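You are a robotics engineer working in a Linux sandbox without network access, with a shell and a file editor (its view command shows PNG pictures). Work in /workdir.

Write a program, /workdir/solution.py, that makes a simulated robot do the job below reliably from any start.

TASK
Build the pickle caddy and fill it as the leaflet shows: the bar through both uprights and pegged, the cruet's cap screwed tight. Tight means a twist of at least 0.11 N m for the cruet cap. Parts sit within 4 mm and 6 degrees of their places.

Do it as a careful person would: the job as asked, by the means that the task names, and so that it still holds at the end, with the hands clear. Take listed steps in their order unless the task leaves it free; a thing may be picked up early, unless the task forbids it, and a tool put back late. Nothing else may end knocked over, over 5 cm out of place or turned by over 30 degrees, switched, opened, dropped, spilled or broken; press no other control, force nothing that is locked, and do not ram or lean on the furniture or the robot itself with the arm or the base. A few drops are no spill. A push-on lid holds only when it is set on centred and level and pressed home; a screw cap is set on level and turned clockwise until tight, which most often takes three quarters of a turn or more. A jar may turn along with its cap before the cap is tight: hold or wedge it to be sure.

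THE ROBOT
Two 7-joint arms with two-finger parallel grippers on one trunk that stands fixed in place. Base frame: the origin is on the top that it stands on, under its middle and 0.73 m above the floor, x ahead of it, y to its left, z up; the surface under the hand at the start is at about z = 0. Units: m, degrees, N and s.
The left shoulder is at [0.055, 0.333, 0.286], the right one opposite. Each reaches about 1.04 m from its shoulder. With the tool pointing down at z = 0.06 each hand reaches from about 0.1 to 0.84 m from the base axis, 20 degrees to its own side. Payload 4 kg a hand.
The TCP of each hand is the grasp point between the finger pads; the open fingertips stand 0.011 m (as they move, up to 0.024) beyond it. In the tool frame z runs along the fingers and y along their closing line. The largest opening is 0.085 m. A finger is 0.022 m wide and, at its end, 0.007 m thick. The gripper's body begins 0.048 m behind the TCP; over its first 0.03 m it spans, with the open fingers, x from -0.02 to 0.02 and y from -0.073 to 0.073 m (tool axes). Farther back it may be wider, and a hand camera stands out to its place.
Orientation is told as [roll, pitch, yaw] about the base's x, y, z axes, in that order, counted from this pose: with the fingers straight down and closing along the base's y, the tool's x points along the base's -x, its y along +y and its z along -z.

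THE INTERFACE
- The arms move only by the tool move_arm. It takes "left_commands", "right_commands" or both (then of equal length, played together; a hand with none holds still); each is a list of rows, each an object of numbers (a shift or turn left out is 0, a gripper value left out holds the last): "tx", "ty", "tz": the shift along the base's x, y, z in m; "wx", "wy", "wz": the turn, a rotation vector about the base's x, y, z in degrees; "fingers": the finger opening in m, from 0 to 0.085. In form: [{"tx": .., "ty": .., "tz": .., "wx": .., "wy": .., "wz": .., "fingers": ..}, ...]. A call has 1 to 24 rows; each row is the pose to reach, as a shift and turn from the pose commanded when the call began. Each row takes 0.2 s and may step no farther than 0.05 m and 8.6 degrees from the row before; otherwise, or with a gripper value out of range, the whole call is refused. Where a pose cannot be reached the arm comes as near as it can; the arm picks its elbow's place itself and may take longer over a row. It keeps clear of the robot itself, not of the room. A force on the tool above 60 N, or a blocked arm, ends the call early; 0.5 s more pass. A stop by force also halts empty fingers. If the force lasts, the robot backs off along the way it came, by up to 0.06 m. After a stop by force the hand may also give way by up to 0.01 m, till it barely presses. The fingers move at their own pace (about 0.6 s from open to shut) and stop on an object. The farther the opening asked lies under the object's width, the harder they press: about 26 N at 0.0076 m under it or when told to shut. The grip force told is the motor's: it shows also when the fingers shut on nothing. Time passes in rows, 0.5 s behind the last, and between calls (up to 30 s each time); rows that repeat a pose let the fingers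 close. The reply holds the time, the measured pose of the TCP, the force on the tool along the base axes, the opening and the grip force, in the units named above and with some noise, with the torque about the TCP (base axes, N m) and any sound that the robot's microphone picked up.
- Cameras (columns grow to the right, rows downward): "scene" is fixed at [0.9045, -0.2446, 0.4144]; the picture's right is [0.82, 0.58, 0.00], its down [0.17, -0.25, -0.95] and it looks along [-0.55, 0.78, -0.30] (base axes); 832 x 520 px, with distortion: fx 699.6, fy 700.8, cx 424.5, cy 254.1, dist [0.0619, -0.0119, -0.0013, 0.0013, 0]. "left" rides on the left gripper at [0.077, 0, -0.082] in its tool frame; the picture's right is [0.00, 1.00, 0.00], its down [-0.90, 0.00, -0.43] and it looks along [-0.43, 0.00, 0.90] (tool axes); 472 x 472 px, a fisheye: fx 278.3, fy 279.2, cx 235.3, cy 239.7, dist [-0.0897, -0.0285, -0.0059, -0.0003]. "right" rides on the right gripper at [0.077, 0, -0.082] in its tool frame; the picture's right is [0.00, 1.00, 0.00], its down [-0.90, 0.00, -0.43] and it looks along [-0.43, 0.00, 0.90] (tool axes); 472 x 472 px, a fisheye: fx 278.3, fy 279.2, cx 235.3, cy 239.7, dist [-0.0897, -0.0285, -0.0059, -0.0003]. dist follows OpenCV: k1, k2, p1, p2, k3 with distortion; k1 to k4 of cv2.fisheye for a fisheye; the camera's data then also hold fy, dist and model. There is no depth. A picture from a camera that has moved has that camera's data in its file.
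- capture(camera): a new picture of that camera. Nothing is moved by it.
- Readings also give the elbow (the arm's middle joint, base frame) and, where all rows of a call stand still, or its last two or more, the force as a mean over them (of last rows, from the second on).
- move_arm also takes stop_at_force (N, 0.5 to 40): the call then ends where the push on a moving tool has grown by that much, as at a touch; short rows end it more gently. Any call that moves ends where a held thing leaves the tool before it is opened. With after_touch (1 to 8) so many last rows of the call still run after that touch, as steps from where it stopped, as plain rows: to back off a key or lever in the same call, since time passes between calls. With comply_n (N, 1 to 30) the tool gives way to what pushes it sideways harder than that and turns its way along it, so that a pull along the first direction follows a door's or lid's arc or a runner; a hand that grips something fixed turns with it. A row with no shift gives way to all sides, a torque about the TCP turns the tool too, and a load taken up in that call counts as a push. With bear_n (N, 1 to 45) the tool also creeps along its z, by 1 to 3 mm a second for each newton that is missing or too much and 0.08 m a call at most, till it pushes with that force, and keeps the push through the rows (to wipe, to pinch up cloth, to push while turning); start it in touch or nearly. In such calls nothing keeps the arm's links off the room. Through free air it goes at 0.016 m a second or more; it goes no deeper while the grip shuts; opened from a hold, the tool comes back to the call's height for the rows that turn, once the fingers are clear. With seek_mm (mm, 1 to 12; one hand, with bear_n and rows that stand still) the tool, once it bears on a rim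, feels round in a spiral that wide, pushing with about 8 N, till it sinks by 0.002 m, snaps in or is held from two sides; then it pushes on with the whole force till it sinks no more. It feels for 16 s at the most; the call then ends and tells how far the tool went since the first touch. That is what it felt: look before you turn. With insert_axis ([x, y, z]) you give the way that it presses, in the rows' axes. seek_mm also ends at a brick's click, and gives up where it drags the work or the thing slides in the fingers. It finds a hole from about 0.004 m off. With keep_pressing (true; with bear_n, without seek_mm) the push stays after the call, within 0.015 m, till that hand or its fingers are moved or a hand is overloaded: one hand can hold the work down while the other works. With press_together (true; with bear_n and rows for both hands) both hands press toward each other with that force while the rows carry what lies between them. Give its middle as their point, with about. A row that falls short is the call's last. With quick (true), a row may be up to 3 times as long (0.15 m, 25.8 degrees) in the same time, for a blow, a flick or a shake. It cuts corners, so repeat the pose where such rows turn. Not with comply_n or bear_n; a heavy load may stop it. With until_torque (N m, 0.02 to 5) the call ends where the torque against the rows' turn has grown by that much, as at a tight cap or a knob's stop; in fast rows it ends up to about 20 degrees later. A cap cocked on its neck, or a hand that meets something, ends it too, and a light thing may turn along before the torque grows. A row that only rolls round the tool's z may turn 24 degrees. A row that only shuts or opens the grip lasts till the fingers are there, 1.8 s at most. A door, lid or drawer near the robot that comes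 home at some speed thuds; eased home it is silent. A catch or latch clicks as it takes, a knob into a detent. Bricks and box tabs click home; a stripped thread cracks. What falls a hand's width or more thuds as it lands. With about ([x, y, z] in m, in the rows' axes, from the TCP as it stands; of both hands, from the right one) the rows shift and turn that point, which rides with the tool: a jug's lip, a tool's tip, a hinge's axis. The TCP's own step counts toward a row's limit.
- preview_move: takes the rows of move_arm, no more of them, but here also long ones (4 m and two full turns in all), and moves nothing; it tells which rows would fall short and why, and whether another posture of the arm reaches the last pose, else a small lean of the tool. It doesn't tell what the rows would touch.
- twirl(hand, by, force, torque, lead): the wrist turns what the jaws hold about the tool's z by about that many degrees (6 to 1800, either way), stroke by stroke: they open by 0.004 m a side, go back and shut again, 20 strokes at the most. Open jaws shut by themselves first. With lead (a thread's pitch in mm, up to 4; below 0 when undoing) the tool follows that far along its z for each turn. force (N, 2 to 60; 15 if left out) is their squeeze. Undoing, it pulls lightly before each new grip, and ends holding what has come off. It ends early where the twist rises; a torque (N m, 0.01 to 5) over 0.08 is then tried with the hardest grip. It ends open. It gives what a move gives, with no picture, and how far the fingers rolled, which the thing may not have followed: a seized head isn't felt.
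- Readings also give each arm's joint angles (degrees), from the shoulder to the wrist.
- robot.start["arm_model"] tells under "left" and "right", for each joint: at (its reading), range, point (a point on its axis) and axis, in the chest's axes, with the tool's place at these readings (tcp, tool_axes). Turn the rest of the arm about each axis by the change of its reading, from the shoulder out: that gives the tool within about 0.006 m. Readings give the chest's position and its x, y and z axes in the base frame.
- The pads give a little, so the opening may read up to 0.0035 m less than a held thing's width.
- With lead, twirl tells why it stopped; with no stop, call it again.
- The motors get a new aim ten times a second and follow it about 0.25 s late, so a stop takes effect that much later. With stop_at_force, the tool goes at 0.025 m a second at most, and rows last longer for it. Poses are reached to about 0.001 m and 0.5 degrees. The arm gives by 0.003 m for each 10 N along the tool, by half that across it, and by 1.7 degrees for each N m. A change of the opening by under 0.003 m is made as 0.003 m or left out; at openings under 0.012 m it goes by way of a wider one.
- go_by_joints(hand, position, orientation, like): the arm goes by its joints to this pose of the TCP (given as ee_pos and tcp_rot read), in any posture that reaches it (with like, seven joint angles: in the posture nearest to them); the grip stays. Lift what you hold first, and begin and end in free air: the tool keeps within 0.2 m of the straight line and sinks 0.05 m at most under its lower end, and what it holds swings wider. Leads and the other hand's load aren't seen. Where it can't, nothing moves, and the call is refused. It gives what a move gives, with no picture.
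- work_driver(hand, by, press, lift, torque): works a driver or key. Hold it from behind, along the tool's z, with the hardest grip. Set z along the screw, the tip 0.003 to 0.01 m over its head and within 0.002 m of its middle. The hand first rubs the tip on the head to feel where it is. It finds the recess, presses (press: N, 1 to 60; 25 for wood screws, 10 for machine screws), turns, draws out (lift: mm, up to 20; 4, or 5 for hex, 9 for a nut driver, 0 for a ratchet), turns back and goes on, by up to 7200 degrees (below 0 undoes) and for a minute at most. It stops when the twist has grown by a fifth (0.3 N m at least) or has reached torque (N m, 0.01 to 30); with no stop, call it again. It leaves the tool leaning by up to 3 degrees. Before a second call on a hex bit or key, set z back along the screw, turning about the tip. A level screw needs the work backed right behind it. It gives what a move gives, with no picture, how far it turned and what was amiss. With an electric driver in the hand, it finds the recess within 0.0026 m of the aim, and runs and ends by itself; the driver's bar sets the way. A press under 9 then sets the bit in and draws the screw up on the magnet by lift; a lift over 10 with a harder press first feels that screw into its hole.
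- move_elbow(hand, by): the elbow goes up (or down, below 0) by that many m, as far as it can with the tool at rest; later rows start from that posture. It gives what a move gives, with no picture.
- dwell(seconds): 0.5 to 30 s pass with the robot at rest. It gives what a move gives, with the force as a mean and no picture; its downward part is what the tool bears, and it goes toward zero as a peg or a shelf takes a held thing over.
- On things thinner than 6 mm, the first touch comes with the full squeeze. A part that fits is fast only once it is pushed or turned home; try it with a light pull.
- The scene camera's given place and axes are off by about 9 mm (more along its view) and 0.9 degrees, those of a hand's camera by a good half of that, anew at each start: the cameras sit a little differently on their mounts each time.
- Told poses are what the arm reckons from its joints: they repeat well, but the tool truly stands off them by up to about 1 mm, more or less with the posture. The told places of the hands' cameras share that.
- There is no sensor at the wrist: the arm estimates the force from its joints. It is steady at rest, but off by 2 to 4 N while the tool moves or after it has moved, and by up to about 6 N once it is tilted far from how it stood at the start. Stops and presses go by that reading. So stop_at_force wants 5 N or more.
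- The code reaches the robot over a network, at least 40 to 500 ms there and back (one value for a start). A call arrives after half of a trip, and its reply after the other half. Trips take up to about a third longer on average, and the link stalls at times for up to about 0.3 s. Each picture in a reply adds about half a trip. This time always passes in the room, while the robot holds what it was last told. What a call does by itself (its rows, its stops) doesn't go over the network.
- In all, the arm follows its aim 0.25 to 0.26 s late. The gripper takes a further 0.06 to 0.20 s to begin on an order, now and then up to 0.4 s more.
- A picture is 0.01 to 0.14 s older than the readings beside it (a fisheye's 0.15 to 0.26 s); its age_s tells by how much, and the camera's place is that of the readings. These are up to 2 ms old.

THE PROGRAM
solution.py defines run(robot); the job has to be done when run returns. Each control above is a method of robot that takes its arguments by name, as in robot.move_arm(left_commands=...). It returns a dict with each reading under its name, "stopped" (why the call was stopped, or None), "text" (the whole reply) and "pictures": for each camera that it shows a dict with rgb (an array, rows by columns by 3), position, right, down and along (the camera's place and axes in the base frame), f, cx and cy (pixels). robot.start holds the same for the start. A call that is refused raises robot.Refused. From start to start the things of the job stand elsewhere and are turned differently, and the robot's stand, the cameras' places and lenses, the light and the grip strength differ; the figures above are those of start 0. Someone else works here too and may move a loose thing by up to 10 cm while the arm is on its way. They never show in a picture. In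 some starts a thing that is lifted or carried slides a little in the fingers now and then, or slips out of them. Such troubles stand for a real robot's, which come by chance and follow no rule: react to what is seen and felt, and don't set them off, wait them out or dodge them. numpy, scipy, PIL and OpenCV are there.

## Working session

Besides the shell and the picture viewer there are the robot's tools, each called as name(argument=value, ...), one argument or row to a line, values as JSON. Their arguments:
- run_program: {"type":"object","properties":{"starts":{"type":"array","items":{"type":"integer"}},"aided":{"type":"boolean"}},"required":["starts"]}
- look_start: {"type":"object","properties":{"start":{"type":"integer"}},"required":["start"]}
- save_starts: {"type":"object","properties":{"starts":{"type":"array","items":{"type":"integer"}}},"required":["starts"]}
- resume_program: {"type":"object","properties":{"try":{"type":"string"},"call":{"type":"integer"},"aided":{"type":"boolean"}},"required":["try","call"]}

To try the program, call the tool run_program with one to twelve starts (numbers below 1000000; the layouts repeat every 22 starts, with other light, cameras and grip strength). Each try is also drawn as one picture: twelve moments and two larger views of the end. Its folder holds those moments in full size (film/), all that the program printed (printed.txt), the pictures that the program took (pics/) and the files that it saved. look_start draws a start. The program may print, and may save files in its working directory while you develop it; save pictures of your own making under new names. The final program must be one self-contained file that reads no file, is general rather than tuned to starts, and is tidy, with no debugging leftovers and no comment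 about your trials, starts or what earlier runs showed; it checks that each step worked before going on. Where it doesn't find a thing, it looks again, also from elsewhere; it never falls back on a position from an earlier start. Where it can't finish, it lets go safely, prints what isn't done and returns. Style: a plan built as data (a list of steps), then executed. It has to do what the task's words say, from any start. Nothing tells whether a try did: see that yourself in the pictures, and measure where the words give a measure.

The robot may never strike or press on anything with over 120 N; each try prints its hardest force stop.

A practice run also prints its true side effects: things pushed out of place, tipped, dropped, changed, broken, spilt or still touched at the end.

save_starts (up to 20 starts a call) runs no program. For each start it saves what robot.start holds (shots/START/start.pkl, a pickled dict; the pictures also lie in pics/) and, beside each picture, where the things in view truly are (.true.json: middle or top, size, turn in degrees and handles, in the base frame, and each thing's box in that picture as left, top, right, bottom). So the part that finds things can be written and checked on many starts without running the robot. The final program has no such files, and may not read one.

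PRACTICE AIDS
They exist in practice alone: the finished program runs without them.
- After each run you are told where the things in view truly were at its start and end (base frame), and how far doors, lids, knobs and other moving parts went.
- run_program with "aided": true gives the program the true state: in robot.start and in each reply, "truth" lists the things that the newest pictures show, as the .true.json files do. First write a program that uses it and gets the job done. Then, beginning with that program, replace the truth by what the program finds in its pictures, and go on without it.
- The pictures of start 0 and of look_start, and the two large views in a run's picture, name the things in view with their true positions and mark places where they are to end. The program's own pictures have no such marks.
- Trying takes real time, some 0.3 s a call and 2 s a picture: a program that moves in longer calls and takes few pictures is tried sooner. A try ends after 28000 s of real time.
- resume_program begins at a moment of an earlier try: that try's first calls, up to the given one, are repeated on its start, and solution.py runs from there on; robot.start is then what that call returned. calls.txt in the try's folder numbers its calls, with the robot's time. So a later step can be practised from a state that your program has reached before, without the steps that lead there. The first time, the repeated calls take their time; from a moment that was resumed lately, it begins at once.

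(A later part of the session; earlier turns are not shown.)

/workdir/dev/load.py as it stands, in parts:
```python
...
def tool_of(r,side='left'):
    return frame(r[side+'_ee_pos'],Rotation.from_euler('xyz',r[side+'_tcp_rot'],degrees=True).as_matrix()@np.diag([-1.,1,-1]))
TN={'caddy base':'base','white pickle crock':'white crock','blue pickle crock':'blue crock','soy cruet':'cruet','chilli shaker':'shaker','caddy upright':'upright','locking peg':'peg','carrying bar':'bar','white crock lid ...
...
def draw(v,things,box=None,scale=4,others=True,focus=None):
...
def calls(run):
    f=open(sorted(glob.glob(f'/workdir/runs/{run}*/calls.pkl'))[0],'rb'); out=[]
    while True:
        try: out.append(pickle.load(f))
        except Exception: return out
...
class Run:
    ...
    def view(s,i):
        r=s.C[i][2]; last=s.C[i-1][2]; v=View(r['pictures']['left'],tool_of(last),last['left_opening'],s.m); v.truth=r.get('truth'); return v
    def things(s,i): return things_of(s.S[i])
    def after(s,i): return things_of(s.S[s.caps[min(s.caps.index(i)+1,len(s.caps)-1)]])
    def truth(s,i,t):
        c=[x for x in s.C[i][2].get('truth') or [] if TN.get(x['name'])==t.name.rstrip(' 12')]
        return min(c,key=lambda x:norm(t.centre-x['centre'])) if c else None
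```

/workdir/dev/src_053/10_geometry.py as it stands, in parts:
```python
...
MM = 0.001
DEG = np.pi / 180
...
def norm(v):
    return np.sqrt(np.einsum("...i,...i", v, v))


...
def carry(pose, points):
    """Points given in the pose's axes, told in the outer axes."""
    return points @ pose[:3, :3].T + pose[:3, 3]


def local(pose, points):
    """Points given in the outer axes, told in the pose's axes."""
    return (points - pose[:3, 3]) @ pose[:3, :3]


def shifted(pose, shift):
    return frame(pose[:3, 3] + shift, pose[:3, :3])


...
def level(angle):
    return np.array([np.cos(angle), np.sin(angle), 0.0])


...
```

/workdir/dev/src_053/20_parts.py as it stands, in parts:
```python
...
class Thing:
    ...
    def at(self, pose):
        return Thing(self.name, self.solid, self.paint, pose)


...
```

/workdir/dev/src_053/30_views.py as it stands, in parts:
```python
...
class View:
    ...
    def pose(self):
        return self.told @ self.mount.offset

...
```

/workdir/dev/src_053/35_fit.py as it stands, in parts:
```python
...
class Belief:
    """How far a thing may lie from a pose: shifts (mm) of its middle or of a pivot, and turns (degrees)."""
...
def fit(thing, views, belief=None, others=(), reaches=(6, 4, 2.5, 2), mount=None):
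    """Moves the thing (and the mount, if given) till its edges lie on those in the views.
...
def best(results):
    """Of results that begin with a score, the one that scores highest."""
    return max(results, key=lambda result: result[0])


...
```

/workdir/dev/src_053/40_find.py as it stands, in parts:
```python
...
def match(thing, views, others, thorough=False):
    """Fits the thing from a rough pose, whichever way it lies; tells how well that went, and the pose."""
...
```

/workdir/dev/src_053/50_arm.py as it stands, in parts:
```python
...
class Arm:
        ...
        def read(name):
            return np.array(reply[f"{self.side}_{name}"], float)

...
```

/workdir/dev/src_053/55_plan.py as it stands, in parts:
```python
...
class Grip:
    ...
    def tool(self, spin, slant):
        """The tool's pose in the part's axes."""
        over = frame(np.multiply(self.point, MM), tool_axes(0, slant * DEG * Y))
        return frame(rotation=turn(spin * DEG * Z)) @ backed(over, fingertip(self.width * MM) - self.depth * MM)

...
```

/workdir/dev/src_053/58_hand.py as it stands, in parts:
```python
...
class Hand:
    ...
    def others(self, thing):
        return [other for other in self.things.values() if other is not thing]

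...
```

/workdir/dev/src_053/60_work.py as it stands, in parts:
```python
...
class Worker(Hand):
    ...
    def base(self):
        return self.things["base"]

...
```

```bash
cd /workdir; grep -nE "^SEE_BAR|TROUBLE|^INSERT|STEP peg" runs/053_start234/log.txt | cut -c1-130 | awk 'NR>10' | grep -B1 -A2 -E "TROUBLE|INSERT|STEP" | head -50; echo; awk '/STEP peg 1/,/TROUBLE/' runs/053_start234/log.txt | grep -E "^  #" | sed -n 22,44p | cut -c1-150; echo; awk '/STEP peg 1/,0' runs/053_start278/log.txt | grep -E "^SEE_BAR|TROUBLE|^INSERT|STEP peg|^SEE_LOAD" | cut -c1-130 | head -12
```

```text
823:==== STEP peg 1 call 610 t885
832:SEE_BAR bar (415.9 688.7 142.0) T0.0 err(0.9 -0.3 0.0) trueT0 yawerr0.0 seat(0.2 0.3 130.0) sc(72) cpu0
854:SEE_BAR bar (415.9 689.0 142.0) T0.0 err(0.9 -0.0 0.0) trueT0 yawerr0.1 seat(0.2 0.3 130.0) sc(69) cpu0
--
910:SEE_BAR bar (415.7 689.0 142.0) T0.0 err(-3.3 0.0 0.0) trueT0 yawerr-0.1 seat(0.2 0.3 130.0) sc(58) cpu0
914:!!!! TROUBLE the peg 1 did not go into its seat
933:SEE_BAR bar (415.7 688.5 142.0) T0.0 err(-3.3 -0.5 0.0) trueT0 yawerr-0.2 seat(0.2 0.2 130.0) sc(63) cpu0
955:SEE_BAR bar (416.0 688.8 142.0) T0.0 err(-3.0 -0.2 0.0) trueT0 yawerr-0.1 seat(0.2 0.3 130.0) sc(60) cpu0
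--
1011:SEE_BAR bar (416.0 688.9 142.0) T0.0 err(-3.0 -0.1 0.0) trueT0 yawerr-0.2 seat(0.2 -0.2 130.0) sc(59) cpu0
1015:!!!! TROUBLE the peg 1 did not go into its seat
1034:SEE_BAR bar (416.6 688.7 142.0) T0.0 err(-1.4 -0.3 0.0) trueT0 yawerr-0.2 seat(0.9 0.2 130.0) sc(62) cpu0
1056:SEE_BAR bar (416.5 688.9 142.0) T0.0 err(-1.5 -0.1 0.0) trueT0 yawerr-0.2 seat(0.9 0.2 130.0) sc(59) cpu0
--
1112:SEE_BAR bar (416.6 688.8 142.0) T0.0 err(-2.4 -0.2 0.0) trueT0 yawerr-0.3 seat(0.9 -0.1 130.0) sc(61) cpu0
1116:!!!! TROUBLE the peg 1 did not go into its seat
1135:SEE_BAR bar (418.3 688.7 142.0) T0.0 err(-0.7 -0.3 0.0) trueT0 yawerr-0.3 seat(2.6 0.0 130.0) sc(65) cpu0
1157:SEE_BAR bar (418.7 689.1 142.0) T0.0 err(-0.3 0.1 0.0) trueT0 yawerr-0.2 seat(2.6 -0.0 130.0) sc(64) cpu0
--
1213:SEE_BAR bar (418.0 689.0 142.0) T0.0 err(0.0 -0.0 0.0) trueT0 yawerr-0.2 seat(2.6 0.3 130.0) sc(65) cpu0
1217:!!!! TROUBLE the peg 1 did not go into its seat
1236:SEE_BAR bar (419.5 689.2 142.0) T0.0 err(0.5 0.2 0.0) trueT0 yawerr-0.3 seat(3.7 0.1 130.0) sc(69) cpu0
1260:SEE_BAR bar (417.6 688.3 142.4) T0.0 err(-0.4 0.3 0.4) trueT0 yawerr0.1 seat(1.8 -0.5 130.4) sc(57) cpu0
--
1338:SEE_BAR bar (417.4 688.8 142.4) T0.0 err(-0.6 0.8 0.4) trueT0 yawerr-0.0 seat(1.8 -0.2 130.4) sc(67) cpu0
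1342:!!!! TROUBLE the peg 1 did not go into its seat
1361:SEE_BAR bar (419.3 688.8 142.4) T0.0 err(1.3 0.8 0.4) trueT0 yawerr-0.0 seat(3.5 -0.3 130.4) sc(70) cpu0
1385:SEE_BAR bar (417.1 689.1 142.5) T0.0 err(1.1 0.1 0.5) trueT0 yawerr-0.1 seat(1.2 0.4 130.5) sc(75) cpu0
--
1423:SEE_BAR bar (417.1 689.4 142.5) T0.0 err(1.1 0.4 0.5) trueT0 yawerr-0.1 seat(1.2 0.5 130.5) sc(68) cpu0
1426:INSERT height -0.4 sc(45 41 36 29 22 68) cpu1
1434:==== STEP peg 2 call 1024 t1414
1443:SEE_BAR bar (416.4 688.5 142.5) T0.0 err(0.4 -0.5 0.5) trueT0 yawerr-0.2 seat(0.4 0.4 130.5) sc(73) cpu0
1465:SEE_BAR bar (416.6 688.5 142.5) T0.0 err(0.6 -0.5 0.5) trueT0 yawerr0.0 seat(0.4 0.6 130.5) sc(82) cpu0
--
1489:SEE_BAR bar (416.7 688.3 142.5) T0.0 err(-0.3 0.3 0.5) trueT0 yawerr0.4 seat(0.4 -0.2 130.5) sc(84) cpu0
1492:INSERT height -1.0 sc(92 64 84 91 74 84) cpu1

  #632 capt
  #633 move 4 stop_a=9 t924 (315.8 678.6 215.8) (0.0 0.0 -82.6) F(0.3 -0.5 0.3) T(0.08 0.40 0.17) op6.7 (-39 22 21 98 -9 62 -35) 
  #634 move 14 stop_a=7 t926 (315.8 679.1 212.7) (0.0 0.1 -82.7) F(-0.1 0.1 1.1) T(0.17 0.02 0.00) op6.7 (-39 22 21 98 -9 61 -35) ["stopped in row 6 (
  #635 move 1  t927 (315.3 678.3 220.7) (-0.7 0.3 -83.2) F(0.1 0.9 -0.2) T(0.11 0.15 0.12) op6.7 (-38 22 21 97 -8 63 -35) 
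  #636 dwel 0 second=0.5 t928 (315.4 677.9 220.7) (-0.7 0.3 -83.2) F(0.0 1.0 0.0) T(0.06 0.11 0.14) op6.7 (-38 22 21 97 -8 63 -35) 
  #637 capt
  #638 move 1 stop_a=9 t929 (316.2 678.4 216.3) (0.0 0.1 -83.2) F(0.4 0.7 1.3) T(0.14 0.25 0.09) op6.7 (-39 22 21 97 -9 62 -34) 
  #639 move 14 stop_a=7 t931 (316.3 679.2 212.7) (0.0 0.1 -82.7) F(0.8 0.4 2.4) T(0.06 0.29 0.08) op6.7 (-39 23 21 98 -9 61 -35) ["stopped in row 5 (l
  #640 move 1  t932 (314.9 679.1 220.7) (-0.4 -0.2 -83.2) F(0.5 0.5 0.3) T(0.10 0.13 0.09) op6.7 (-39 22 21 97 -9 63 -34) 
  #641 dwel 0 second=0.5 t933 (315.3 678.9 220.9) (-0.4 -0.2 -83.2) F(0.7 0.6 0.3) T(0.08 0.15 0.09) op6.7 (-38 22 21 97 -9 63 -34) 
  #642 capt
  #643 move 2 stop_a=9 t934 (315.3 680.6 216.0) (0.1 0.1 -83.2) F(1.3 0.1 0.8) T(0.27 0.22 0.12) op6.7 (-39 22 21 97 -9 62 -34) 
  #644 move 14 stop_a=7 t936 (315.7 681.2 212.5) (0.1 0.1 -83.2) F(1.7 -0.6 1.4) T(0.23 0.38 0.13) op6.7 (-39 23 21 98 -9 61 -34) ["stopped in row 5 (
  #645 move 1  t937 (315.0 679.5 220.7) (-0.5 0.4 -82.8) F(2.5 1.1 1.9) T(-0.24 0.51 0.16) op6.7 (-38 22 22 97 -8 63 -35) 
  #646 dwel 0 second=0.5 t938 (315.3 679.6 221.0) (-0.5 0.4 -82.8) F(2.4 1.1 1.5) T(-0.21 0.54 0.20) op6.7 (-38 22 22 97 -8 63 -35) 
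  #647 capt
  #648 move 2 stop_a=9 t939 (315.8 676.6 216.2) (-0.2 -0.1 -82.8) F(2.3 1.4 1.8) T(-0.26 0.57 0.15) op6.7 (-38 22 21 98 -9 62 -35) 
  #649 move 14 stop_a=7 t941 (316.9 677.6 212.6) (-0.2 -0.1 -83.3) F(2.5 1.1 2.0) T(-0.40 0.37 0.07) op6.7 (-38 23 21 98 -9 62 -34) ["stopped in row 6
  #650 move 1  t942 (314.6 676.9 220.6) (-0.2 -0.1 -82.8) F(2.0 0.5 0.4) T(-0.11 0.25 0.06) op6.7 (-38 22 22 97 -9 63 -35) 
  #651 dwel 0 second=0.5 t943 (314.6 676.8 220.5) (-0.2 -0.1 -82.8) F(2.0 0.4 0.3) T(-0.10 0.24 0.06) op6.7 (-38 22 22 97 -9 63 -35) 
  #652 capt
  #653 move 2 stop_a=9 t944 (317.8 679.2 217.0) (-0.5 0.3 -83.3) F(2.8 0.6 0.5) T(0.01 0.70 0.08) op6.7 (-38 23 22 97 -8 62 -35) 
  #654 move 14 stop_a=7 t946 (318.5 680.2 212.6) (-0.4 0.4 -83.3) F(1.1 1.3 0.7) T(-0.18 0.28 0.13) op6.7 (-38 23 22 97 -9 62 -35) ["stopped in row 5 

==== STEP peg 1 call 600 t992
SEE_BAR bar (416.4 689.0 142.0) T0.0 err(-0.6 0.0 0.0) trueT0 yawerr0.1 seat(0.1 -0.0 130.0) sc(64) cpu0
SEE_LOAD True slide-0.0 peg 1 (317.7 674.5 197.9) T0.4 err(-0.3 -0.5 -0.1) trueT0 yawerr0.3 inhand(-1.2 0.0 63.0)(-0.0 -0.2 -57.3)
SEE_BAR bar (416.5 689.1 142.0) T0.0 err(-0.5 0.1 0.0) trueT0 yawerr0.2 seat(0.1 -0.1 130.0) sc(61) cpu0
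SEE_LOAD True slide0.0 peg 1 (315.9 675.3 184.0) T0.3 err(-0.1 -0.7 -0.0) trueT1 yawerr0.3 inhand(-1.2 -0.0 63.0)(-0.0 -0.2 -57.3)
SEE_BAR bar (416.6 688.9 142.0) T0.0 err(-0.4 -0.1 0.0) trueT0 yawerr0.1 seat(0.1 -0.1 130.0) sc(61) cpu0
SEE_LOAD True slide0.0 peg 1 (316.9 676.4 183.6) T0.1 err(-0.1 -0.6 -0.4) trueT1 yawerr0.3 inhand(-1.4 0.3 63.0)(-0.0 -0.2 -57.3) 
SEE_BAR bar (416.8 688.8 142.0) T0.0 err(-1.2 -0.2 0.0) trueT0 yawerr-0.2 seat(0.1 -0.3 130.0) sc(56) cpu0
SEE_LOAD True slide0.0 peg 1 (316.6 678.2 183.3) T0.1 err(0.6 -0.8 -0.7) trueT0 yawerr-0.2 inhand(-1.5 0.5 63.0)(-0.0 -0.2 -57.3) 
SEE_BAR bar (416.6 688.9 142.0) T0.0 err(-2.4 -0.1 0.0) trueT0 yawerr-0.3 seat(0.1 -0.3 130.0) sc(56) cpu0
SEE_LOAD True slide0.0 peg 1 (316.4 674.8 183.5) T0.5 err(0.4 -1.2 -0.5) trueT1 yawerr-0.2 inhand(-1.4 0.0 63.0)(-0.0 -0.2 -57.3) 
SEE_BAR bar (416.4 688.8 142.0) T0.0 err(-2.6 -0.2 0.0) trueT0 yawerr-0.2 seat(0.1 -0.1 130.0) sc(58) cpu0
```

```bash
cd /workdir; export OMP_NUM_THREADS=1 OPENBLAS_NUM_THREADS=1; sed -n 920,934p runs/053_start234/log.txt | grep -E "capt|SEE" | cut -c1-120; cat > dev/t67.py <<'E'
exec(open('/workdir/dev/load.py').read())
R=Run(sys.argv[1]); caps=list(map(int,sys.argv[2:]))
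th=R.things(caps[-1]); bar=th['bar']; others=[t for t in th.values() if t is not bar]
V=[R.view(i) for i in caps]; tb=R.truth(caps[-1],bar); print(tb,bar.centre)
ax=bar.pose[:3,0]
end=min((carry(bar.pose,s*0.1*X) for s in(1,-1)),key=lambda p:norm(p-V[0].tool[:3,3]))
ims=[draw(v,[bar]+others[4:],90,5,focus=end) for v in V]+[draw(v,[],90,5,focus=end) for v in V]
cv2.imwrite('/workdir/dev/o.png',np.vstack([np.hstack(ims[:len(V)]),np.hstack(ims[len(V):])])[...,::-1])
for s in range(-6,7):
    b=bar.at(shifted(bar.pose,s*MM*ax))
    sc=fit(b,V,Belief(b.pose,(3,1,0.01),(0.01,0.01,0.3),b.pose[:3,:3]),others,(5,3,2,2))
    print(s,'%.3f'%sc,'err %.1f'%((b.centre-tb['centre'])@ax*1000))
E
C=$(sed -n 920,934p runs/053_start234/log.txt | grep capt | tail -2 | sed 's/ *#\([0-9]*\) .*/\1/'); python3 dev/t67.py 053_start234 $C
```

```text
SEE_LOAD True slide0.0 peg 1 (479.6 357.5 62.9) T0.8 err(0.6 -0.5 -0.1) trueT1 yawerr0.3 inhand(-1.6 0.9 63.1)(0.1 -0.2 
  #681 capt
  #684 capt
SEE_BASE base (415.5 688.3 24.0) T0.0 err(0.5 0.3 0.0) trueT0 yawerr0.1 sc(87) cpu0
SEE_BAR bar (415.7 688.5 142.0) T0.0 err(-3.3 -0.5 0.0) trueT0 yawerr-0.2 seat(0.2 0.2 130.0) sc(63) cpu0
{'name': 'carrying bar', 'centre': [0.419, 0.689, 0.142], 'size': [0.25, 0.016, 0.016], 'yaw': -173.0, 'tilt': 0, 'foot_top_z': [0.134, 0.15]} [0.41573776 0.68901513 0.14201548]
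-6 0.585 err -8.8
-5 0.603 err -6.0
-4 0.606 err -5.9
-3 0.612 err -4.3
-2 0.628 err -3.4
-1 0.629 err -3.4
0 0.628 err -3.3
1 0.693 err 0.4
2 0.697 err 0.5
3 0.697 err 0.6
4 0.698 err 0.6
5 0.703 err 0.8
6 0.702 err 1.0
```

View /workdir/dev/o.png

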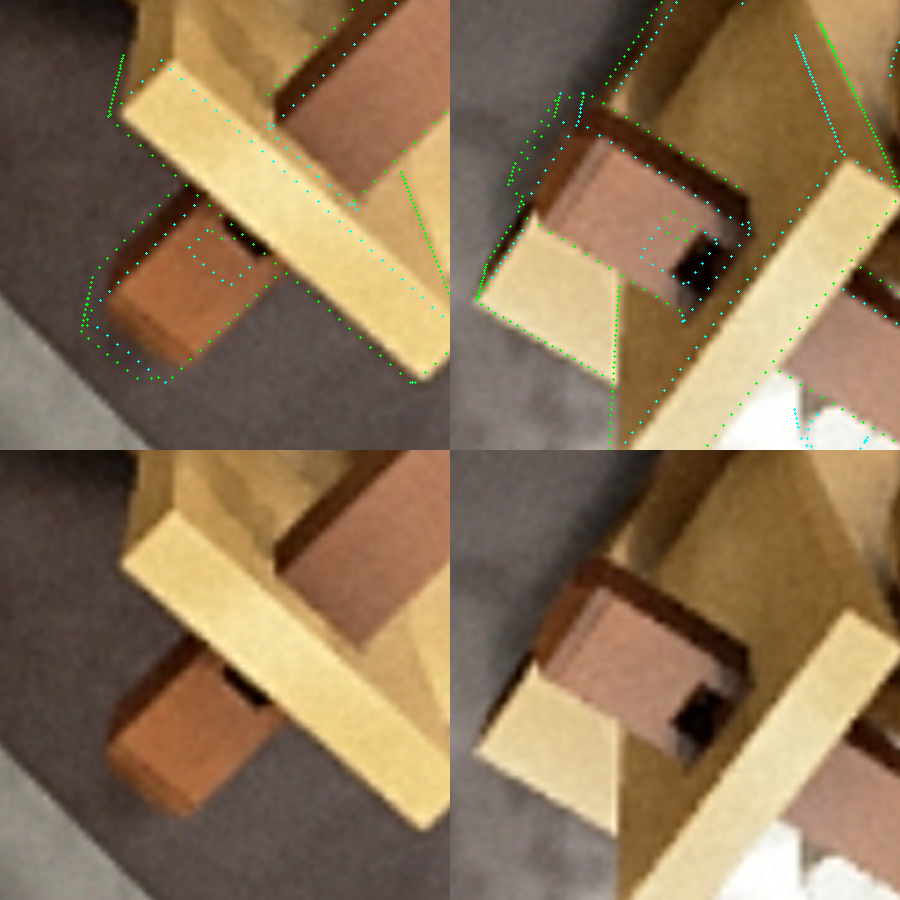

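```bash
cd /workdir; export OMP_NUM_THREADS=1 OPENBLAS_NUM_THREADS=1; cat > dev/t68.py <<'E'
exec(open('/workdir/dev/load.py').read())
import re
for run in sys.argv[1:]:
    R=Run(run); log=open(f'/workdir/runs/{run}/log.txt').read().split('\n')
    last=None; cap=None
    for l in log:
        m=re.match(r'\s+#(\d+) capt',l)
        if m: cap=int(m[1])
        if l.startswith('==== DONE peg 2'): last=cap
    if last is None: continue
    caps=[c for c in R.caps if c>last][:3]
    th=R.after(caps[-1]); bar=th['bar']; base=th['base']; others=[t for t in th.values() if t is not bar]
    V=[R.view(i) for i in caps]; tb=R.truth(caps[-1],bar); tbase=R.truth(caps[-1],base); ax=base.pose[:3,0]
    tp=np.mean([R.truth(caps[-1],th[p])['centre'] for p in('peg 1','peg 2')],0)
    true=(np.array(tb['centre'])-tbase['centre'])@ax*1000; truep=(tp-tbase['centre'])@ax*1000
    def trial(s):
        b=bar.at(shifted(bar.pose,s*MM*ax))
        return fit(b,V,Belief(b.pose,(3,1,0.01),(0.01,0.01,0.3),b.pose[:3,:3]),others,(5,3,2,2)),local(base.pose,b.centre)[0]*1000
    rs=[trial(s) for s in(0,-6,-3,3,6)]
    pe=[]
    for p in('peg 1','peg 2'):
        def tr(s):
            q=th[p].at(shifted(th[p].pose,s*MM*ax)); sc=fit(q,V,Belief(q.pose,(3,1,0.3),(1,1,1),base.pose[:3,:3]),[t for t in th.values() if t is not th[p]],(5,3,2,2)); return sc,local(base.pose,q.centre)[0]*1000
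        pe.append(best(tr(s) for s in(-3,0,3)))
    print(run,'true %.1f (pegs %.1f) believed %.1f single %.1f multi %.1f pegs %.1f'%(true,truep,local(base.pose,bar.centre)[0]*1000,rs[0][1],best(rs)[1],(pe[0][1]+pe[1][1])/2),'sc %.2f %.2f %.2f'%(best(rs)[0],pe[0][0],pe[1][0]),flush=True)
E
python3 dev/t68.py $(ls runs | grep -E "^(053|046)_")
```

```text
046_start121 true 1.0 (pegs 0.5) believed -0.7 single -1.0 multi -2.8 pegs 0.7 sc 0.73 0.73 0.70
046_start139 true 0.0 (pegs 0.0) believed -1.8 single 0.0 multi 1.2 pegs -0.2 sc 0.74 0.60 0.62
046_start142 true 3.0 (pegs 3.0) believed -0.1 single -3.0 multi 2.5 pegs 3.4 sc 0.62 0.36 0.61
046_start143 true 1.0 (pegs 1.0) believed -0.4 single -4.3 multi -2.1 pegs 0.8 sc 0.68 0.69 0.67
046_start147 true -3.0 (pegs -3.0) believed -0.8 single -3.1 multi -3.1 pegs -2.5 sc 0.74 0.76 0.77
046_start149 true 0.0 (pegs -0.2) believed -0.8 single -1.0 multi 2.5 pegs 0.1 sc 0.74 0.77 0.78
046_start153 true -1.0 (pegs -1.0) believed -1.0 single 0.3 multi -1.2 pegs -0.6 sc 0.66 0.73 0.71
046_start157 true 0.9 (pegs 1.0) believed -1.2 single 1.5 multi -0.1 pegs 0.3 sc 0.76 0.76 0.66
046_start159 true -2.0 (pegs -2.5) believed 0.3 single -1.3 multi -1.3 pegs -0.5 sc 0.67 0.76 0.66
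053_start161 true 1.0 (pegs 1.0) believed 0.5 single 0.3 multi 1.7 pegs 1.6 sc 0.72 0.68 0.61
053_start203 true -1.0 (pegs -0.5) believed -1.3 single -1.8 multi 0.1 pegs 2.3 sc 0.63 0.73 0.51
053_start223 true 0.9 (pegs 1.4) believed -0.2 single 3.5 multi 3.5 pegs 1.2 sc 0.76 0.72 0.59
053_start230 true -1.0 (pegs -1.5) believed -1.0 single -4.0 multi -4.0 pegs 1.8 sc 0.61 0.71 0.67
053_start234 true 4.0 (pegs 4.0) believed 0.4 single 5.1 multi 3.4 pegs 4.0 sc 0.71 0.71 0.71
053_start275 true -2.0 (pegs -2.0) believed -1.9 single -2.3 multi -4.1 pegs -1.8 sc 0.67 0.74 0.86
053_start278 true 1.9 (pegs 2.0) believed 0.7 single 7.5 multi 2.4 pegs 2.1 sc 0.75 0.69 0.57
053_start287 true 0.9 (pegs 1.3) believed 0.3 single 2.8 multi 5.6 pegs 4.3 sc 0.73 0.80 0.63
053_start291 true -1.0 (pegs -1.0) believed -1.1 single -1.7 multi 0.2 pegs 2.8 sc 0.67 0.72 0.61
053_start307 true 2.0 (pegs 2.0) believed -0.2 single -0.1 multi 0.3 pegs 0.7 sc 0.72 0.69 0.80
053_start309 true 0.0 (pegs 0.1) believed -0.2 single 3.3 multi 3.3 pegs 3.0 sc 0.71 0.71 0.65
053_start314 true 2.0 (pegs 2.0) believed 1.0 single 2.3 multi 1.1 pegs 1.3 sc 0.70 0.72 0.61
```

```bash
cd /workdir; awk '/STEP cruet/,/DONE cruet/' runs/053_start307/log.txt | grep -E -B2 "TROUBLE" | cut -c1-230 | head -30; echo; awk '/STEP peg 2/,/DONE peg 2/' runs/053_start275/log.txt | grep -vE "^  #|SEE_BASE" | cut -c1-160 | head -24; echo; grep -B4 "held up" runs/053_start275/log.txt | cut -c1-200
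```

```text
  #219 move 4  t391 (473.8 166.8 78.4) (0.0 0.4 155.9) F(0.3 -2.0 -2.3) T(0.48 0.02 -0.09) op45.6 (20 35 -2 105 2 39 1) 
  #220 move 24  t393 (476.0 190.0 112.3) (0.1 0.4 155.9) F(-0.7 -2.0 0.5) T(0.46 -0.32 -0.08) op38.0 (16 31 -3 104 2 44 4) ['stopped in row 5 (left hand): the held thing left the tool; the commanded pose is now the measured one']
!!!! TROUBLE the cruet slipped out of the fingers
--
  #234 move 11  t424 (425.1 69.5 86.1) (0.0 -39.5 81.0) F(1.4 -2.3 3.0) T(0.08 0.11 0.12) op64.0 (48 54 -11 80 35 82 26) ['left hand out of reach, approached as far as the arm can: row 9 (row 9: the arm would meet the other arm; s
  #235 move 2  t425 (425.1 69.8 86.2) (0.0 -39.4 81.1) F(1.5 -2.3 3.0) T(0.07 0.11 0.12) op64.0 (47 54 -11 80 35 82 26) ['left hand out of reach, approached as far as the arm can: row 1 (row 1: the arm would meet the other arm; sh
!!!! TROUBLE the hand did not get to its goal
--
  #243 move 13  t443 (501.6 60.0 83.8) (0.2 43.6 -116.9) F(-0.7 -2.7 0.4) T(0.37 0.05 -0.05) op64.0 (73 60 39 79 8 64 -114) ['left hand out of reach, approached as far as the arm can: row 9 (row 9: the arm would meet the other arm
  #244 move 5  t444 (501.6 60.1 83.6) (0.1 43.6 -116.9) F(-0.7 -2.7 0.5) T(0.36 0.04 -0.05) op64.0 (73 60 39 79 8 64 -114) ['left hand out of reach, approached as far as the arm can: row 1 (row 1: the arm would meet the other arm;
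!!!! TROUBLE the hand did not get to its goal
--
  #252 move 11  t462 (426.0 67.6 77.7) (0.0 -40.4 78.8) F(0.0 -4.0 0.9) T(0.41 0.16 0.05) op64.0 (49 54 -10 80 35 80 27) ['left hand out of reach, approached as far as the arm can: row 9 (row 9: the arm would meet the other arm; s
  #253 move 2  t463 (425.9 67.7 78.0) (-0.1 -40.3 78.9) F(0.1 -4.1 1.0) T(0.41 0.17 0.06) op64.0 (49 54 -10 80 35 80 27) ['left hand out of reach, approached as far as the arm can: row 1 (row 1: the arm would meet the other arm; s
!!!! TROUBLE the hand did not get to its goal

==== STEP peg 2 call 653 t1084
FIND_STRAYS set()
SEE_BAR bar (339.7 603.3 142.0) T0.0 err(0.7 0.3 0.0) trueT0 yawerr-0.2 seat(-0.2 -0.1 130.0) sc(71) cpu0
LOCATE 0.68 peg 2 (414.6 892.2 38.1) T0.8 err(0.6 0.2 0.1) trueT0 yawerr0.9 sc(68 68 22 14) cpu0
TAKE peg 2 cost2.1 grip[0, 0, 44] tilt1 roll55>52
TAKE peg 2 (414.5 892.0 38.1) T0.2 err(0.5 0.0 0.1) trueT0 yawerr0.9 sc(88 74) cpu0
SEE_LOAD True slide0.0 peg 2 (337.6 703.5 198.3) T0.4 err(-0.4 0.5 0.3) trueT0 yawerr-0.6 inhand(-0.1 -0.3 62.4)(0.1 -0.0 -57.3) sc(62) cpu0
SEE_BAR bar (339.6 603.4 142.0) T0.0 err(0.6 0.4 0.0) trueT0 yawerr-0.3 seat(-0.2 0.0 130.0) sc(81) cpu0
INSERT height -0.2 sc(93 62 81) cpu0
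IS_SEATED False peg 2 (338.5 703.4 154.0) T0.0 err(-0.5 3.4 0.0) trueT0 yawerr-0.2 sc(70) cpu0
IS_SEATED False peg 2 (338.5 703.4 154.0) T0.0 err(-0.5 3.4 0.0) trueT0 yawerr-0.2 sc(70) cpu0
!!!! TROUBLE the peg 2 does not sit in its seat
RECOVER 
FIND_STRAYS set()
SEE_BAR bar (339.9 601.6 142.0) T0.0 err(-0.1 0.6 0.0) trueT0 yawerr-0.5 seat(-1.9 -0.5 130.0) sc(62) cpu0
LOCATE 0.69 peg 2 (339.3 700.4 153.8) T1.2 err(0.3 0.4 -0.2) trueT0 yawerr-0.5 sc(69 10 8 8) cpu0
==== DONE peg 2 t1151

  #318 move R 4  t568 (171.1 338.3 88.2) (-13.1 -5.0 169.2) F(-0.2 0.1 0.5) T(-0.01 -0.04 0.03) op50.0 (90 54 26 68 -34 52 -69) 
  #319 move 0 by=0.1 t569 (300.2 849.7 279.7) (-0.1 0.0 -9.7) F(0.2 -1.3 -0.9) T(0.05 -0.15 -0.20) op55.2 (-71 39 -13 56 8 85 -110) ['right hand out of reach, approached as far as the arm can: row 1']
  #320 move R 1  t570 (170.5 341.0 77.6) (-13.1 -5.0 169.2) F(-0.3 0.8 -0.3) T(-0.12 -0.05 0.05) op50.0 (88 54 20 67 -29 50 -72) 
  #321 move R 8 stop_a=8 t572 (168.9 345.3 56.9) (-13.0 -4.9 168.7) F(-0.1 0.8 0.6) T(-0.14 -0.06 -0.08) op50.0 (88 56 20 67 -29 48 -72) ["right hand out of reach, approached as far as the arm can: ro
!!!! TROUBLE the hand was held up on its way to the cap
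```

```bash
cd /workdir; export OMP_NUM_THREADS=1 OPENBLAS_NUM_THREADS=1; cat > dev/t69.py <<'E'
exec(open('/workdir/dev/load.py').read())
import re
for run in sys.argv[1:]:
    C=calls(run); log=open(f'/workdir/runs/{run}/log.txt').read().split('\n'); n=0; ins=[]
    for l in log:
        m=re.match(r'\s+#(\d+) ',l)
        if m: n=int(m[1])
        if l.startswith('INSERT'): ins.append(n)
    print(run)
    for n in ins[-2:]:
        out=[]
        for i in range(n-3,n+6):
            nm,kw,r=C[i]; T={TN.get(t['name']):t for t in r.get('truth') or []}
            if 'bar' in T and 'base' in T and i in(n-3,n-2,n-1,n,n+1,n+2,n+3,n+4,n+5):
                ax=level(T['base']['yaw']*DEG); off=(np.array(T['bar']['centre'])-T['base']['centre'])@ax*1000
                if 'left_ee_pos' in r:
                    tl=tool_of(r); tip=carry(tl,np.array([0,0,0.05]))
                    out.append('%s%s b%.0f tip%.1f op%.0f'%('*' if i==n else '',nm[:2],off,(tip-T['base']['centre'])@ax*1000,r['left_opening']*1000))
        print('   ',' | '.join(out))
E
python3 dev/t69.py 053_start275 046_start142 046_start147 053_start234 053_start307 046_start159
```

```text
053_start275
    dw b0 tip-99.4 op7 | mo b0 tip-99.8 op7 | *mo b-1 tip-99.7 op7 | mo b0 tip-99.0 op7 | mo b0 tip-99.0 op16 | mo b0 tip-99.2 op16 | dw b0 tip-99.4 op16
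    dw b0 tip100.1 op7 | mo b0 tip99.8 op7 | *mo b1 tip100.2 op7 | mo b-2 tip99.9 op16 | mo b-2 tip100.2 op16 | dw b-2 tip100.1 op16 | mo b-2 tip100.3 op16
046_start142
    dw b0 tip-100.5 op7 | mo b0 tip-98.6 op7 | *mo b-1 tip-99.4 op7 | mo b-1 tip-99.5 op7 | mo b0 tip-99.7 op16 | mo b0 tip-99.3 op16 | dw b0 tip-99.6 op16
    dw b2 tip102.3 op24 | mo b2 tip109.5 op24 | *mo b4 tip109.4 op24 | mo b3 tip109.4 op33 | mo b3 tip99.8 op33 | dw b3 tip99.6 op33 | mo b3 tip99.6 op33
046_start147
    dw b-1 tip-100.9 op7 | mo b-1 tip-101.6 op7 | *mo b-1 tip-100.6 op7 | mo b-1 tip-100.7 op7 | mo b-1 tip-100.7 op16 | mo b-1 tip-100.6 op16 | dw b-1 tip-100.6 op16
    dw b-1 tip103.4 op24 | mo b-2 tip99.0 op24 | *mo b-3 tip99.3 op24 | mo b-3 tip98.8 op24 | mo b-3 tip99.0 op33 | mo b-3 tip90.1 op33 | dw b-3 tip90.2 op33
053_start234
    dw b1 tip-99.7 op7 | mo b1 tip-99.2 op7 | *mo b1 tip-97.7 op7 | mo b1 tip-98.2 op16 | mo b1 tip-98.1 op16 | dw b1 tip-98.2 op16 | mo b1 tip102.6 op16
    dw b2 tip100.6 op7 | mo b2 tip100.5 op7 | *mo b2 tip101.2 op7 | mo b1 tip101.1 op16 | mo b4 tip101.2 op16 | dw b4 tip101.3 op16 | mo b4 tip101.4 op16
053_start307
    dw b0 tip-100.0 op7 | mo b0 tip-98.8 op7 | *mo b0 tip-99.0 op7 | mo b0 tip-100.1 op16 | mo b0 tip-99.6 op16 | dw b0 tip-99.5 op16 | mo b0 tip100.4 op16
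    dw b2 tip100.5 op7 | mo b2 tip99.9 op7 | *mo b2 tip100.6 op7 | mo b2 tip100.3 op16 | mo b2 tip101.0 op16 | dw b2 tip100.9 op16 | mo b2 tip101.2 op16
046_start159
    dw b0 tip-99.4 op7 | mo b0 tip-99.9 op7 | *mo b0 tip-98.4 op7 | mo b0 tip-98.7 op7 | mo b0 tip-98.7 op16 | mo b0 tip-98.4 op16 | dw b0 tip-98.4 op16
    dw b0 tip105.7 op24 | mo b0 tip102.2 op24 | *mo b-2 tip101.9 op24 | mo b-2 tip101.7 op33 | mo b-2 tip92.6 op33 | dw b-2 tip92.8 op33 | mo b-2 tip92.7 op33
```

```bash
cd /workdir; export OMP_NUM_THREADS=1 OPENBLAS_NUM_THREADS=1; cat dev/t33.py | head -20; for s in 230 309 278 203; do echo == $s; grep -E "bear_n|^TURN_CAP" runs/053_start$s/log.txt | grep -B1 "^TURN_CAP" | grep -v "^--" | tail -16 | paste - - | sed -E 's/.*bear_n=([0-9.]+).* F\(([^)]*)\) T\(([^)]*)\) op([0-9.]+).*TURN_CAP twist ([-0-9.]+) angle ([0-9]+) (.*) sc.*/push \1 F(\2) T(\3) op\4 twist \5 \7/' | cut -c1-150; done; python3 - <<'E'
exec(open('/workdir/dev/load.py').read())
for s in (230,309,278,203):
    C=calls(f'053_start{s}'); print(s,[round(r['left_grip_force'],1) for n,kw,r in C if kw.get('bear_n') and len(kw.get('left_commands',[]))>5][-4:])
E
```

```text
import re,sys,glob,numpy as np
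for d in sorted(glob.glob('/workdir/runs/%s*'%sys.argv[1])):
    rel=[];tw=[]
    try: L=open(d+'/log.txt').read().split('\n')
    except Exception: continue
    for l in L:
        m=re.match(r'TURN_CAP twist (\S+) angle (\d+) \[(.*)\]',l)
        if m:
            ts=sorted(eval('['+m.group(3)+']'),key=lambda t:t[1])
            if len(ts)==2: rel.append(ts[0][0]-ts[1][0]); tw.append(float(m.group(1)))
    if not rel: continue
    import pickle
    f=open(d+'/calls.pkl','rb'); last=None
    while True:
        try: n,k,r=pickle.load(f)
        except Exception: break
        if n=='capture' and not isinstance(r,str):
            T={x['name']:x for x in r.get('truth') or []}
            if 'soy cruet' in T and 'cruet cap' in T: last=T['soy cruet']['yaw']-T['cruet cap']['yaw']
    u=np.degrees(np.unwrap(np.radians(rel+[last]))); u-=u[0]
== 230
push 13.0 F(1.6 -2.7 12.0) T(0.29 -0.09 0.04) op32.0 twist 0.030 [(29.0, 0.055, 0), (114.0, 0.094, 0)]
push 13.0 F(2.6 -2.1 11.5) T(0.32 -0.17 -0.07) op32.0 twist 0.000 [(2.0, 0.055, 0), (71.0, 0.094, 0)]
push 13.0 F(1.2 -2.8 11.8) T(0.42 -0.19 0.02) op32.0 twist 0.020 [(-29.0, 0.055, 0), (41.0, 0.094, 0)]
push 13.0 F(3.1 -1.8 10.6) T(0.24 -0.17 0.02) op32.4 twist 0.110 [(-58.0, 0.055, 0), (12.0, 0.094, 0)]
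push 13.32 F(-0.5 -3.4 13.3) T(0.10 -0.14 -0.02) op31.5 twist 0.060 [(-88.0, 0.055, 0), (-18.0, 0.094, 0)]
push 13.0 F(0.3 -0.3 11.1) T(0.20 0.11 -0.04) op31.5 twist 0.090 [(-120.0, 0.055, 0), (-50.0, 0.094, 0)]
push 13.08 F(2.1 -2.5 12.6) T(0.23 0.07 -0.05) op32.0 twist 0.090 [(-148.0, 0.055, 0), (-79.0, 0.094, 0)]
push 13.14 F(1.1 -2.7 12.7) T(0.27 -0.15 -0.06) op31.5 twist 0.020 [(-178.0, 0.055, 0), (-109.0, 0.094, 0)]
== 309
push 13.0 F(1.8 -0.8 10.4) T(-0.14 0.07 -0.09) op32.1 twist 0.070 [(169.0, 0.055, 0), (98.0, 0.094, 0)]
push 13.0 F(1.8 -1.3 11.8) T(-0.10 0.22 0.05) op32.1 twist 0.110 [(148.0, 0.055, 0), (62.0, 0.094, 0)]
push 13.0 F(2.3 0.0 11.8) T(-0.21 0.18 0.07) op31.6 twist 0.080 [(118.0, 0.055, 0), (32.0, 0.094, 0)]
push 13.0 F(2.8 -1.3 10.0) T(-0.08 0.22 0.10) op32.1 twist 0.060 [(89.0, 0.055, 0), (3.0, 0.094, 0)]
push 13.0 F(2.5 -1.8 12.9) T(-0.18 0.24 0.06) op31.6 twist 0.050 [(59.0, 0.055, 0), (-27.0, 0.094, 0)]
push 13.0 F(0.8 0.3 11.4) T(-0.20 0.03 0.00) op31.6 twist 0.080 [(27.0, 0.055, 0), (-59.0, 0.094, 0)]
push 13.0 F(1.0 -0.2 11.7) T(-0.21 0.08 0.16) op32.1 twist 0.120 [(-2.0, 0.055, 0), (-88.0, 0.094, 0)]
push 13.0 F(2.6 -2.4 13.6) T(-0.20 0.24 0.10) op31.6 twist 0.120 [(-30.0, 0.055, 0), (-116.0, 0.094, 0)]
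== 278
push 9 F(-2.7 -0.7 9.6) T(0.25 -0.03 0.02) op32.0 twist 0.060 [(-28.0, 0.055, 0), (49.0, 0.095, 0)]
push 13.0 F(0.1 -2.1 10.8) T(-0.09 -0.05 0.15) op31.5 twist 0.080 [(-32.0, 0.055, 0), (-41.0, 0.094, 0)]
push 13.0 F(-0.9 -1.6 13.9) T(-0.36 0.11 0.09) op31.5 twist 0.140 [(-46.0, 0.055, 0), (-71.0, 0.094, 0)]
push 13.0 F(-2.1 -2.5 13.1) T(-0.08 0.14 0.14) op31.5 twist 0.110 [(-72.0, 0.055, 0), (-100.0, 0.094, 0)]
push 13.0 F(-1.3 -1.9 13.4) T(-0.03 0.08 0.22) op31.2 twist 0.100 [(-100.0, 0.055, 0), (-130.0, 0.094, 0)]
push 13.0 F(-2.0 -1.8 11.6) T(0.05 -0.16 0.30) op31.5 twist 0.230 [(-130.0, 0.055, 0), (-160.0, 0.094, 0)]
push 13.0 F(-0.4 -2.0 13.6) T(-0.15 0.17 0.23) op31.5 twist 0.090 [(-152.0, 0.055, 0), (174.0, 0.094, 0)]
push 13.0 F(0.9 -2.7 13.3) T(-0.19 0.20 0.38) op31.2 twist 0.250 [(174.0, 0.055, 0), (140.0, 0.094, 0)]
== 203
push 9 F(-1.7 -0.4 7.6) T(0.00 0.20 -0.13) op32.0 twist 0.030 [(-77.0, 0.055, 0), (-51.0, 0.098, 0)]
push 9 F(-0.8 -2.4 8.3) T(-0.05 0.05 -0.06) op32.0 twist 0.010 [(-78.0, 0.055, 0), (-141.0, 0.097, 0)]
push 9 F(-2.9 -1.2 6.2) T(-0.03 -0.53 -0.21) op32.0 twist 0.020 [(-78.0, 0.055, 0), (129.0, 0.096, 0)]
push 9 F(-2.7 -2.9 9.5) T(0.05 -0.06 0.01) op32.0 twist 0.010 [(-79.0, 0.055, 0), (39.0, 0.096, 0)]
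push 9 F(-3.1 -2.2 11.3) T(-0.11 -0.26 -0.04) op32.0 twist 0.100 [(-79.0, 0.055, 0), (-51.0, 0.095, 0)]
push 23.52 F(4.5 -3.4 24.0) T(-0.70 0.28 0.06) op32.4 twist 0.180 [(-84.0, 0.055, 0), (-141.0, 0.094, 0)]
push 22.8 F(3.8 -3.4 22.6) T(-0.31 -0.06 0.33) op32.4 twist 0.400 [(-106.0, 0.055, 0), (-173.0, 0.094, 0)]
push 23.16 F(0.5 -1.3 23.6) T(-0.77 -0.05 0.05) op32.0 twist 0.200 [(-135.0, 0.055, 0), (158.0, 0.094, 0)]
230 [19.9, 20.9, 20.9, 19.9]
309 [19.3, 20.0, 20.3, 19.7]
278 [19.7, 19.8, 19.3, 19.9]
203 [38.4, 40.3, 40.5, 38.1]
```

```bash
cd /workdir; cat dev/mkcap.py; cat dev/capexp.py | head -40; grep -nE "STEP cap|DONE cap|^TURN_CAP" runs/053_start230/log.txt | cut -c1-100; awk '/STEP cap/,/DONE cap/' runs/053_start230/log.txt | grep -B16 -m8 "^TURN_CAP" | tail -18 | cut -c1-140; sed -n 1,40p src/55_plan.py | grep -n -A22 "class Grip"; grep -n -A22 "^class Grip" src/55_plan.py | tail -24
```

```text
"""mkcap.py RUN CAPTURE STEP [laststep]: goes on from the state at that capture"""
import sys,pickle,subprocess
sys.argv,a=sys.argv[:1],sys.argv[1:]
src=open('/workdir/dev/mkres.py').read().split('run,name=')[0]; exec(src)
S=states(a[0]); name=a[2]; last=a[3] if len(a)>3 else 'peg 2'
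open('/workdir/dev/_res.py','w').write(f'''
_ST={plain(S[int(a[1])])!r}
def _main(robot):
    if robot.start['t']<1: return _run(robot)
    w=Worker(robot); _restore(w,_ST)
    for step in PLAN:
        if step.part not in w.seats or step.part=={name!r}:
            if not carry_out(w,step): break
        if step.part=={last!r}: break
    if 'peg 2' in w.seats: print('review',[s.part for s in review(w)])
    w.withdraw()
''')
subprocess.run(['/workdir/build.sh','dev/trace.py','dev/_res.py'])


# ---- dev only: cap twist experiment
PLAN[:]=[PLAN[6],PLAN[7]]
def review(w): return []
def _stroke(worker, start, angle, push, wedge):
    arm, cap, R = worker.arm, worker.things["cap"], worker.robot
    def grasp():
        return frame(carry(cap.pose, CAP_GRIP.tool(0, 0)[:3, 3]), start[:3, :3])
    worker.move(grasp(), 10 * MM)
    worker.see_base([worker.look()])
    worker.move(grasp(), 10 * MM)
    worker.close_on(cap, CAP_GRIP)
    worker.note_seat(cap)
    z0=arm.pose[2,3]; sq=arm.squeeze
    if push is None: push=float(np.clip(PAD_HOLD*sq,13,26))
    worker.move(shifted(wedged(worker, arm.pose, wedge), -0.3 * MM * push * Z))
    worker.press(push, [arm.pose] * 2 + line(arm.pose, arm.pose @ frame(rotation=turn(angle * Z))))
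    def three():
        out=[-arm.torque@arm.pose[:3,2]]
        for _ in range(2): arm.rest(); out.append(-arm.torque@arm.pose[:3,2])
        return out
    F=arm.force.copy(); z1=arm.pose[2,3]
    a=three(); worker.ease_off(); b=three()
    if wedge: worker.move(wedged(worker, arm.pose, -wedge))
    z2=arm.pose[2,3]
    worker.let_go(0)
    R.say('EXP',repr(dict(push=round(push,1),wedge=round(wedge/DEG),sq=sq,F=F.round(1).tolist(),dz=[round((z-z0)*1000,1) for z in(z1,z2)],a=np.round(a,3).tolist(),b=np.round(b,3).tolist(),base=np.round(worker.base.centre[:2]*1000,1).tolist())))
_screw=screw_on
def _screw2(w,step):
    _screw(w,step)
    start,angle=free_stroke(w,step.seat(w)); w.travel(backed(start,40*MM),42*MM)
    for push,wedge in [(None,12),(13,12),(None,0),(None,6),(13,0)]*2:
        _stroke(w,start,min(angle,45*DEG),push,wedge*DEG)
    w.move(backed(w.arm.pose,APPROACH),15*MM); check_seat(w,step)
PLAN[1].action=_screw2
403:==== STEP cap call 288 t542
475:TURN_CAP twist 0.100 angle 90 [(37.0, 0.055, 0), (106.0, 0.1, 0)] sc(89) cpu0
486:TURN_CAP twist 0.020 angle 90 [(36.0, 0.055, 0), (17.0, 0.099, 0)] sc(90) cpu0
498:TURN_CAP twist 0.080 angle 90 [(36.0, 0.055, 0), (-73.0, 0.099, 0)] sc(89) cpu0
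509:TURN_CAP twist -0.050 angle 90 [(35.0, 0.055, 0), (-162.0, 0.098, 0)] sc(89) cpu0
520:TURN_CAP twist 0.010 angle 90 [(35.0, 0.055, 0), (108.0, 0.097, 0)] sc(89) cpu0
532:TURN_CAP twist -0.060 angle 90 [(34.0, 0.055, 0), (19.0, 0.096, 0)] sc(89) cpu0
543:TURN_CAP twist 0.010 angle 90 [(32.0, 0.055, 0), (-70.0, 0.096, 0)] sc(89) cpu0
554:TURN_CAP twist 0.040 angle 90 [(30.0, 0.055, 0), (-159.0, 0.095, 0)] sc(89) cpu0
567:TURN_CAP twist 0.030 angle 45 [(29.0, 0.055, 0), (114.0, 0.094, 0)] sc(89) cpu0
580:TURN_CAP twist 0.000 angle 45 [(2.0, 0.055, 0), (71.0, 0.094, 0)] sc(88) cpu0
593:TURN_CAP twist 0.020 angle 45 [(-29.0, 0.055, 0), (41.0, 0.094, 0)] sc(89) cpu0
606:TURN_CAP twist 0.110 angle 45 [(-58.0, 0.055, 0), (12.0, 0.094, 0)] sc(87) cpu0
619:TURN_CAP twist 0.060 angle 45 [(-88.0, 0.055, 0), (-18.0, 0.094, 0)] sc(89) cpu0
632:TURN_CAP twist 0.090 angle 45 [(-120.0, 0.055, 0), (-50.0, 0.094, 0)] sc(89) cpu0
645:TURN_CAP twist 0.090 angle 45 [(-148.0, 0.055, 0), (-79.0, 0.094, 0)] sc(89) cpu0
658:TURN_CAP twist 0.020 angle 45 [(-178.0, 0.055, 0), (-109.0, 0.094, 0)] sc(89) cpu0
664:==== DONE cap t895
  #395 move 1  t738 (358.3 607.9 109.4) (-0.1 -0.3 -19.6) F(-0.6 -2.1 -0.4) T(0.72 -0.15 -0.14) op40.7 (-12 34 45 112 -32 48 -86) 
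  #396 move 1  t740 (358.3 607.8 109.6) (-0.1 -0.3 -19.7) F(-0.8 -2.0 -0.1) T(0.65 -0.14 -0.13) op31.5 (-12 34 45 112 -32 48 -86) 
  #397 move 1  t741 (358.4 607.8 109.5) (0.0 -0.3 -19.6) F(-1.9 -3.5 6.7) T(0.67 -0.08 -0.12) op31.5 (-12 34 45 112 -32 48 -86) 
  #398 move 14 bear_n=9 t744 (357.3 607.9 108.3) (0.2 0.2 -109.6) F(-2.8 -3.3 10.0) T(0.39 -0.14 -0.11) op31.5 (-29 29 20 111 -14 42 -13) 
  #399 move 1  t746 (357.3 608.0 108.4) (0.2 0.2 -109.6) F(-1.2 -1.8 3.4) T(0.40 -0.19 -0.12) op31.5 (-29 29 20 111 -14 42 -13) 
  #400 move 1  t747 (357.2 607.9 107.2) (0.2 0.2 -109.6) F(-0.3 -0.8 0.5) T(0.38 -0.37 -0.02) op40.7 (-29 29 20 111 -14 42 -13) 
TURN_CAP twist 0.010 angle 90 [(32.0, 0.055, 0), (-70.0, 0.096, 0)] sc(89) cpu0
  #401 move 12  t750 (358.4 608.3 109.2) (0.1 -0.1 -19.9) F(-1.8 -0.1 -0.1) T(0.35 -0.39 -0.02) op40.7 (-12 34 45 112 -32 48 -86) 
  #402 dwel 0 second=0.5 t752 (358.4 608.2 109.2) (0.1 -0.1 -20.1) F(-1.8 -0.1 -0.1) T(0.34 -0.38 -0.02) op40.7 (-12 34 44 112 -32 48 -85) 
  #403 capt
SEE_BASE base (392.7 644.9 24.0) T0.0 err(0.7 0.9 0.0) trueT0 yawerr0.5 sc(89) cpu0
  #404 move 1  t754 (357.3 607.6 109.1) (-0.4 0.1 -20.1) F(-1.4 -0.1 -0.3) T(0.18 -0.38 -0.21) op40.7 (-12 34 45 111 -32 48 -86) 
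  #405 move 1  t755 (357.5 607.7 109.1) (-0.4 0.1 -20.1) F(-1.2 -0.1 -0.2) T(0.20 -0.36 -0.20) op31.5 (-12 34 45 111 -32 48 -86) 
  #406 move 1  t757 (357.9 608.0 108.7) (-0.5 0.0 -20.1) F(-1.4 -0.5 5.7) T(0.27 -0.27 -0.23) op31.5 (-13 34 44 111 -32 48 -85) 
  #407 move 14 bear_n=9 t760 (357.4 608.0 107.5) (0.1 -0.2 -109.6) F(-3.2 -2.2 8.8) T(0.58 0.02 -0.18) op31.5 (-29 29 20 111 -14 42 -13) 
  #408 move 1  t761 (357.5 607.9 107.6) (0.1 -0.2 -109.7) F(-1.9 -1.3 3.3) T(0.62 0.00 -0.22) op31.5 (-29 29 20 111 -14 42 -13) 
  #409 move 1  t763 (358.0 607.4 106.5) (0.3 -0.3 -110.0) F(0.0 -1.4 0.4) T(0.29 -0.03 -0.20) op41.6 (-30 29 19 111 -14 42 -12) 
TURN_CAP twist 0.040 angle 90 [(30.0, 0.055, 0), (-159.0, 0.095, 0)] sc(89) cpu0
153:class Grip:
154-    """A point of a part between the pads, how far the tips reach past it, and the part's width there (mm)."""
155-    point: tuple
156-    depth: float
157-    width: float
158-    spins: tuple = ALL_ROUND
159-    cost: float = 0.0
160-    play: float = 18.0
161-
162-    @property
163-    def opening(self):
164-        return min(WIDE_OPEN, (self.width + self.play) * MM)
165-
166-    def tool(self, spin, slant):
167-        """The tool's pose in the part's axes."""
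168-        over = frame(np.multiply(self.point, MM), tool_axes(0, slant * DEG * Y))
169-        return frame(rotation=turn(spin * DEG * Z)) @ backed(over, fingertip(self.width * MM) - self.depth * MM)
170-
171-    @functools.cache
172-    def bite(self, solid, slant):
173-        """The area (square mm) over which a pad bears on the part."""
174-        pad = np.array(list(itertools.product(spread(-11, 11, 1), [self.width / 2 - 1.5], spread(-38, 0, 1))))
175-        points = carry(self.tool(self.spins[0], slant), pad * MM + fingertip(self.width * MM) * Z)
```

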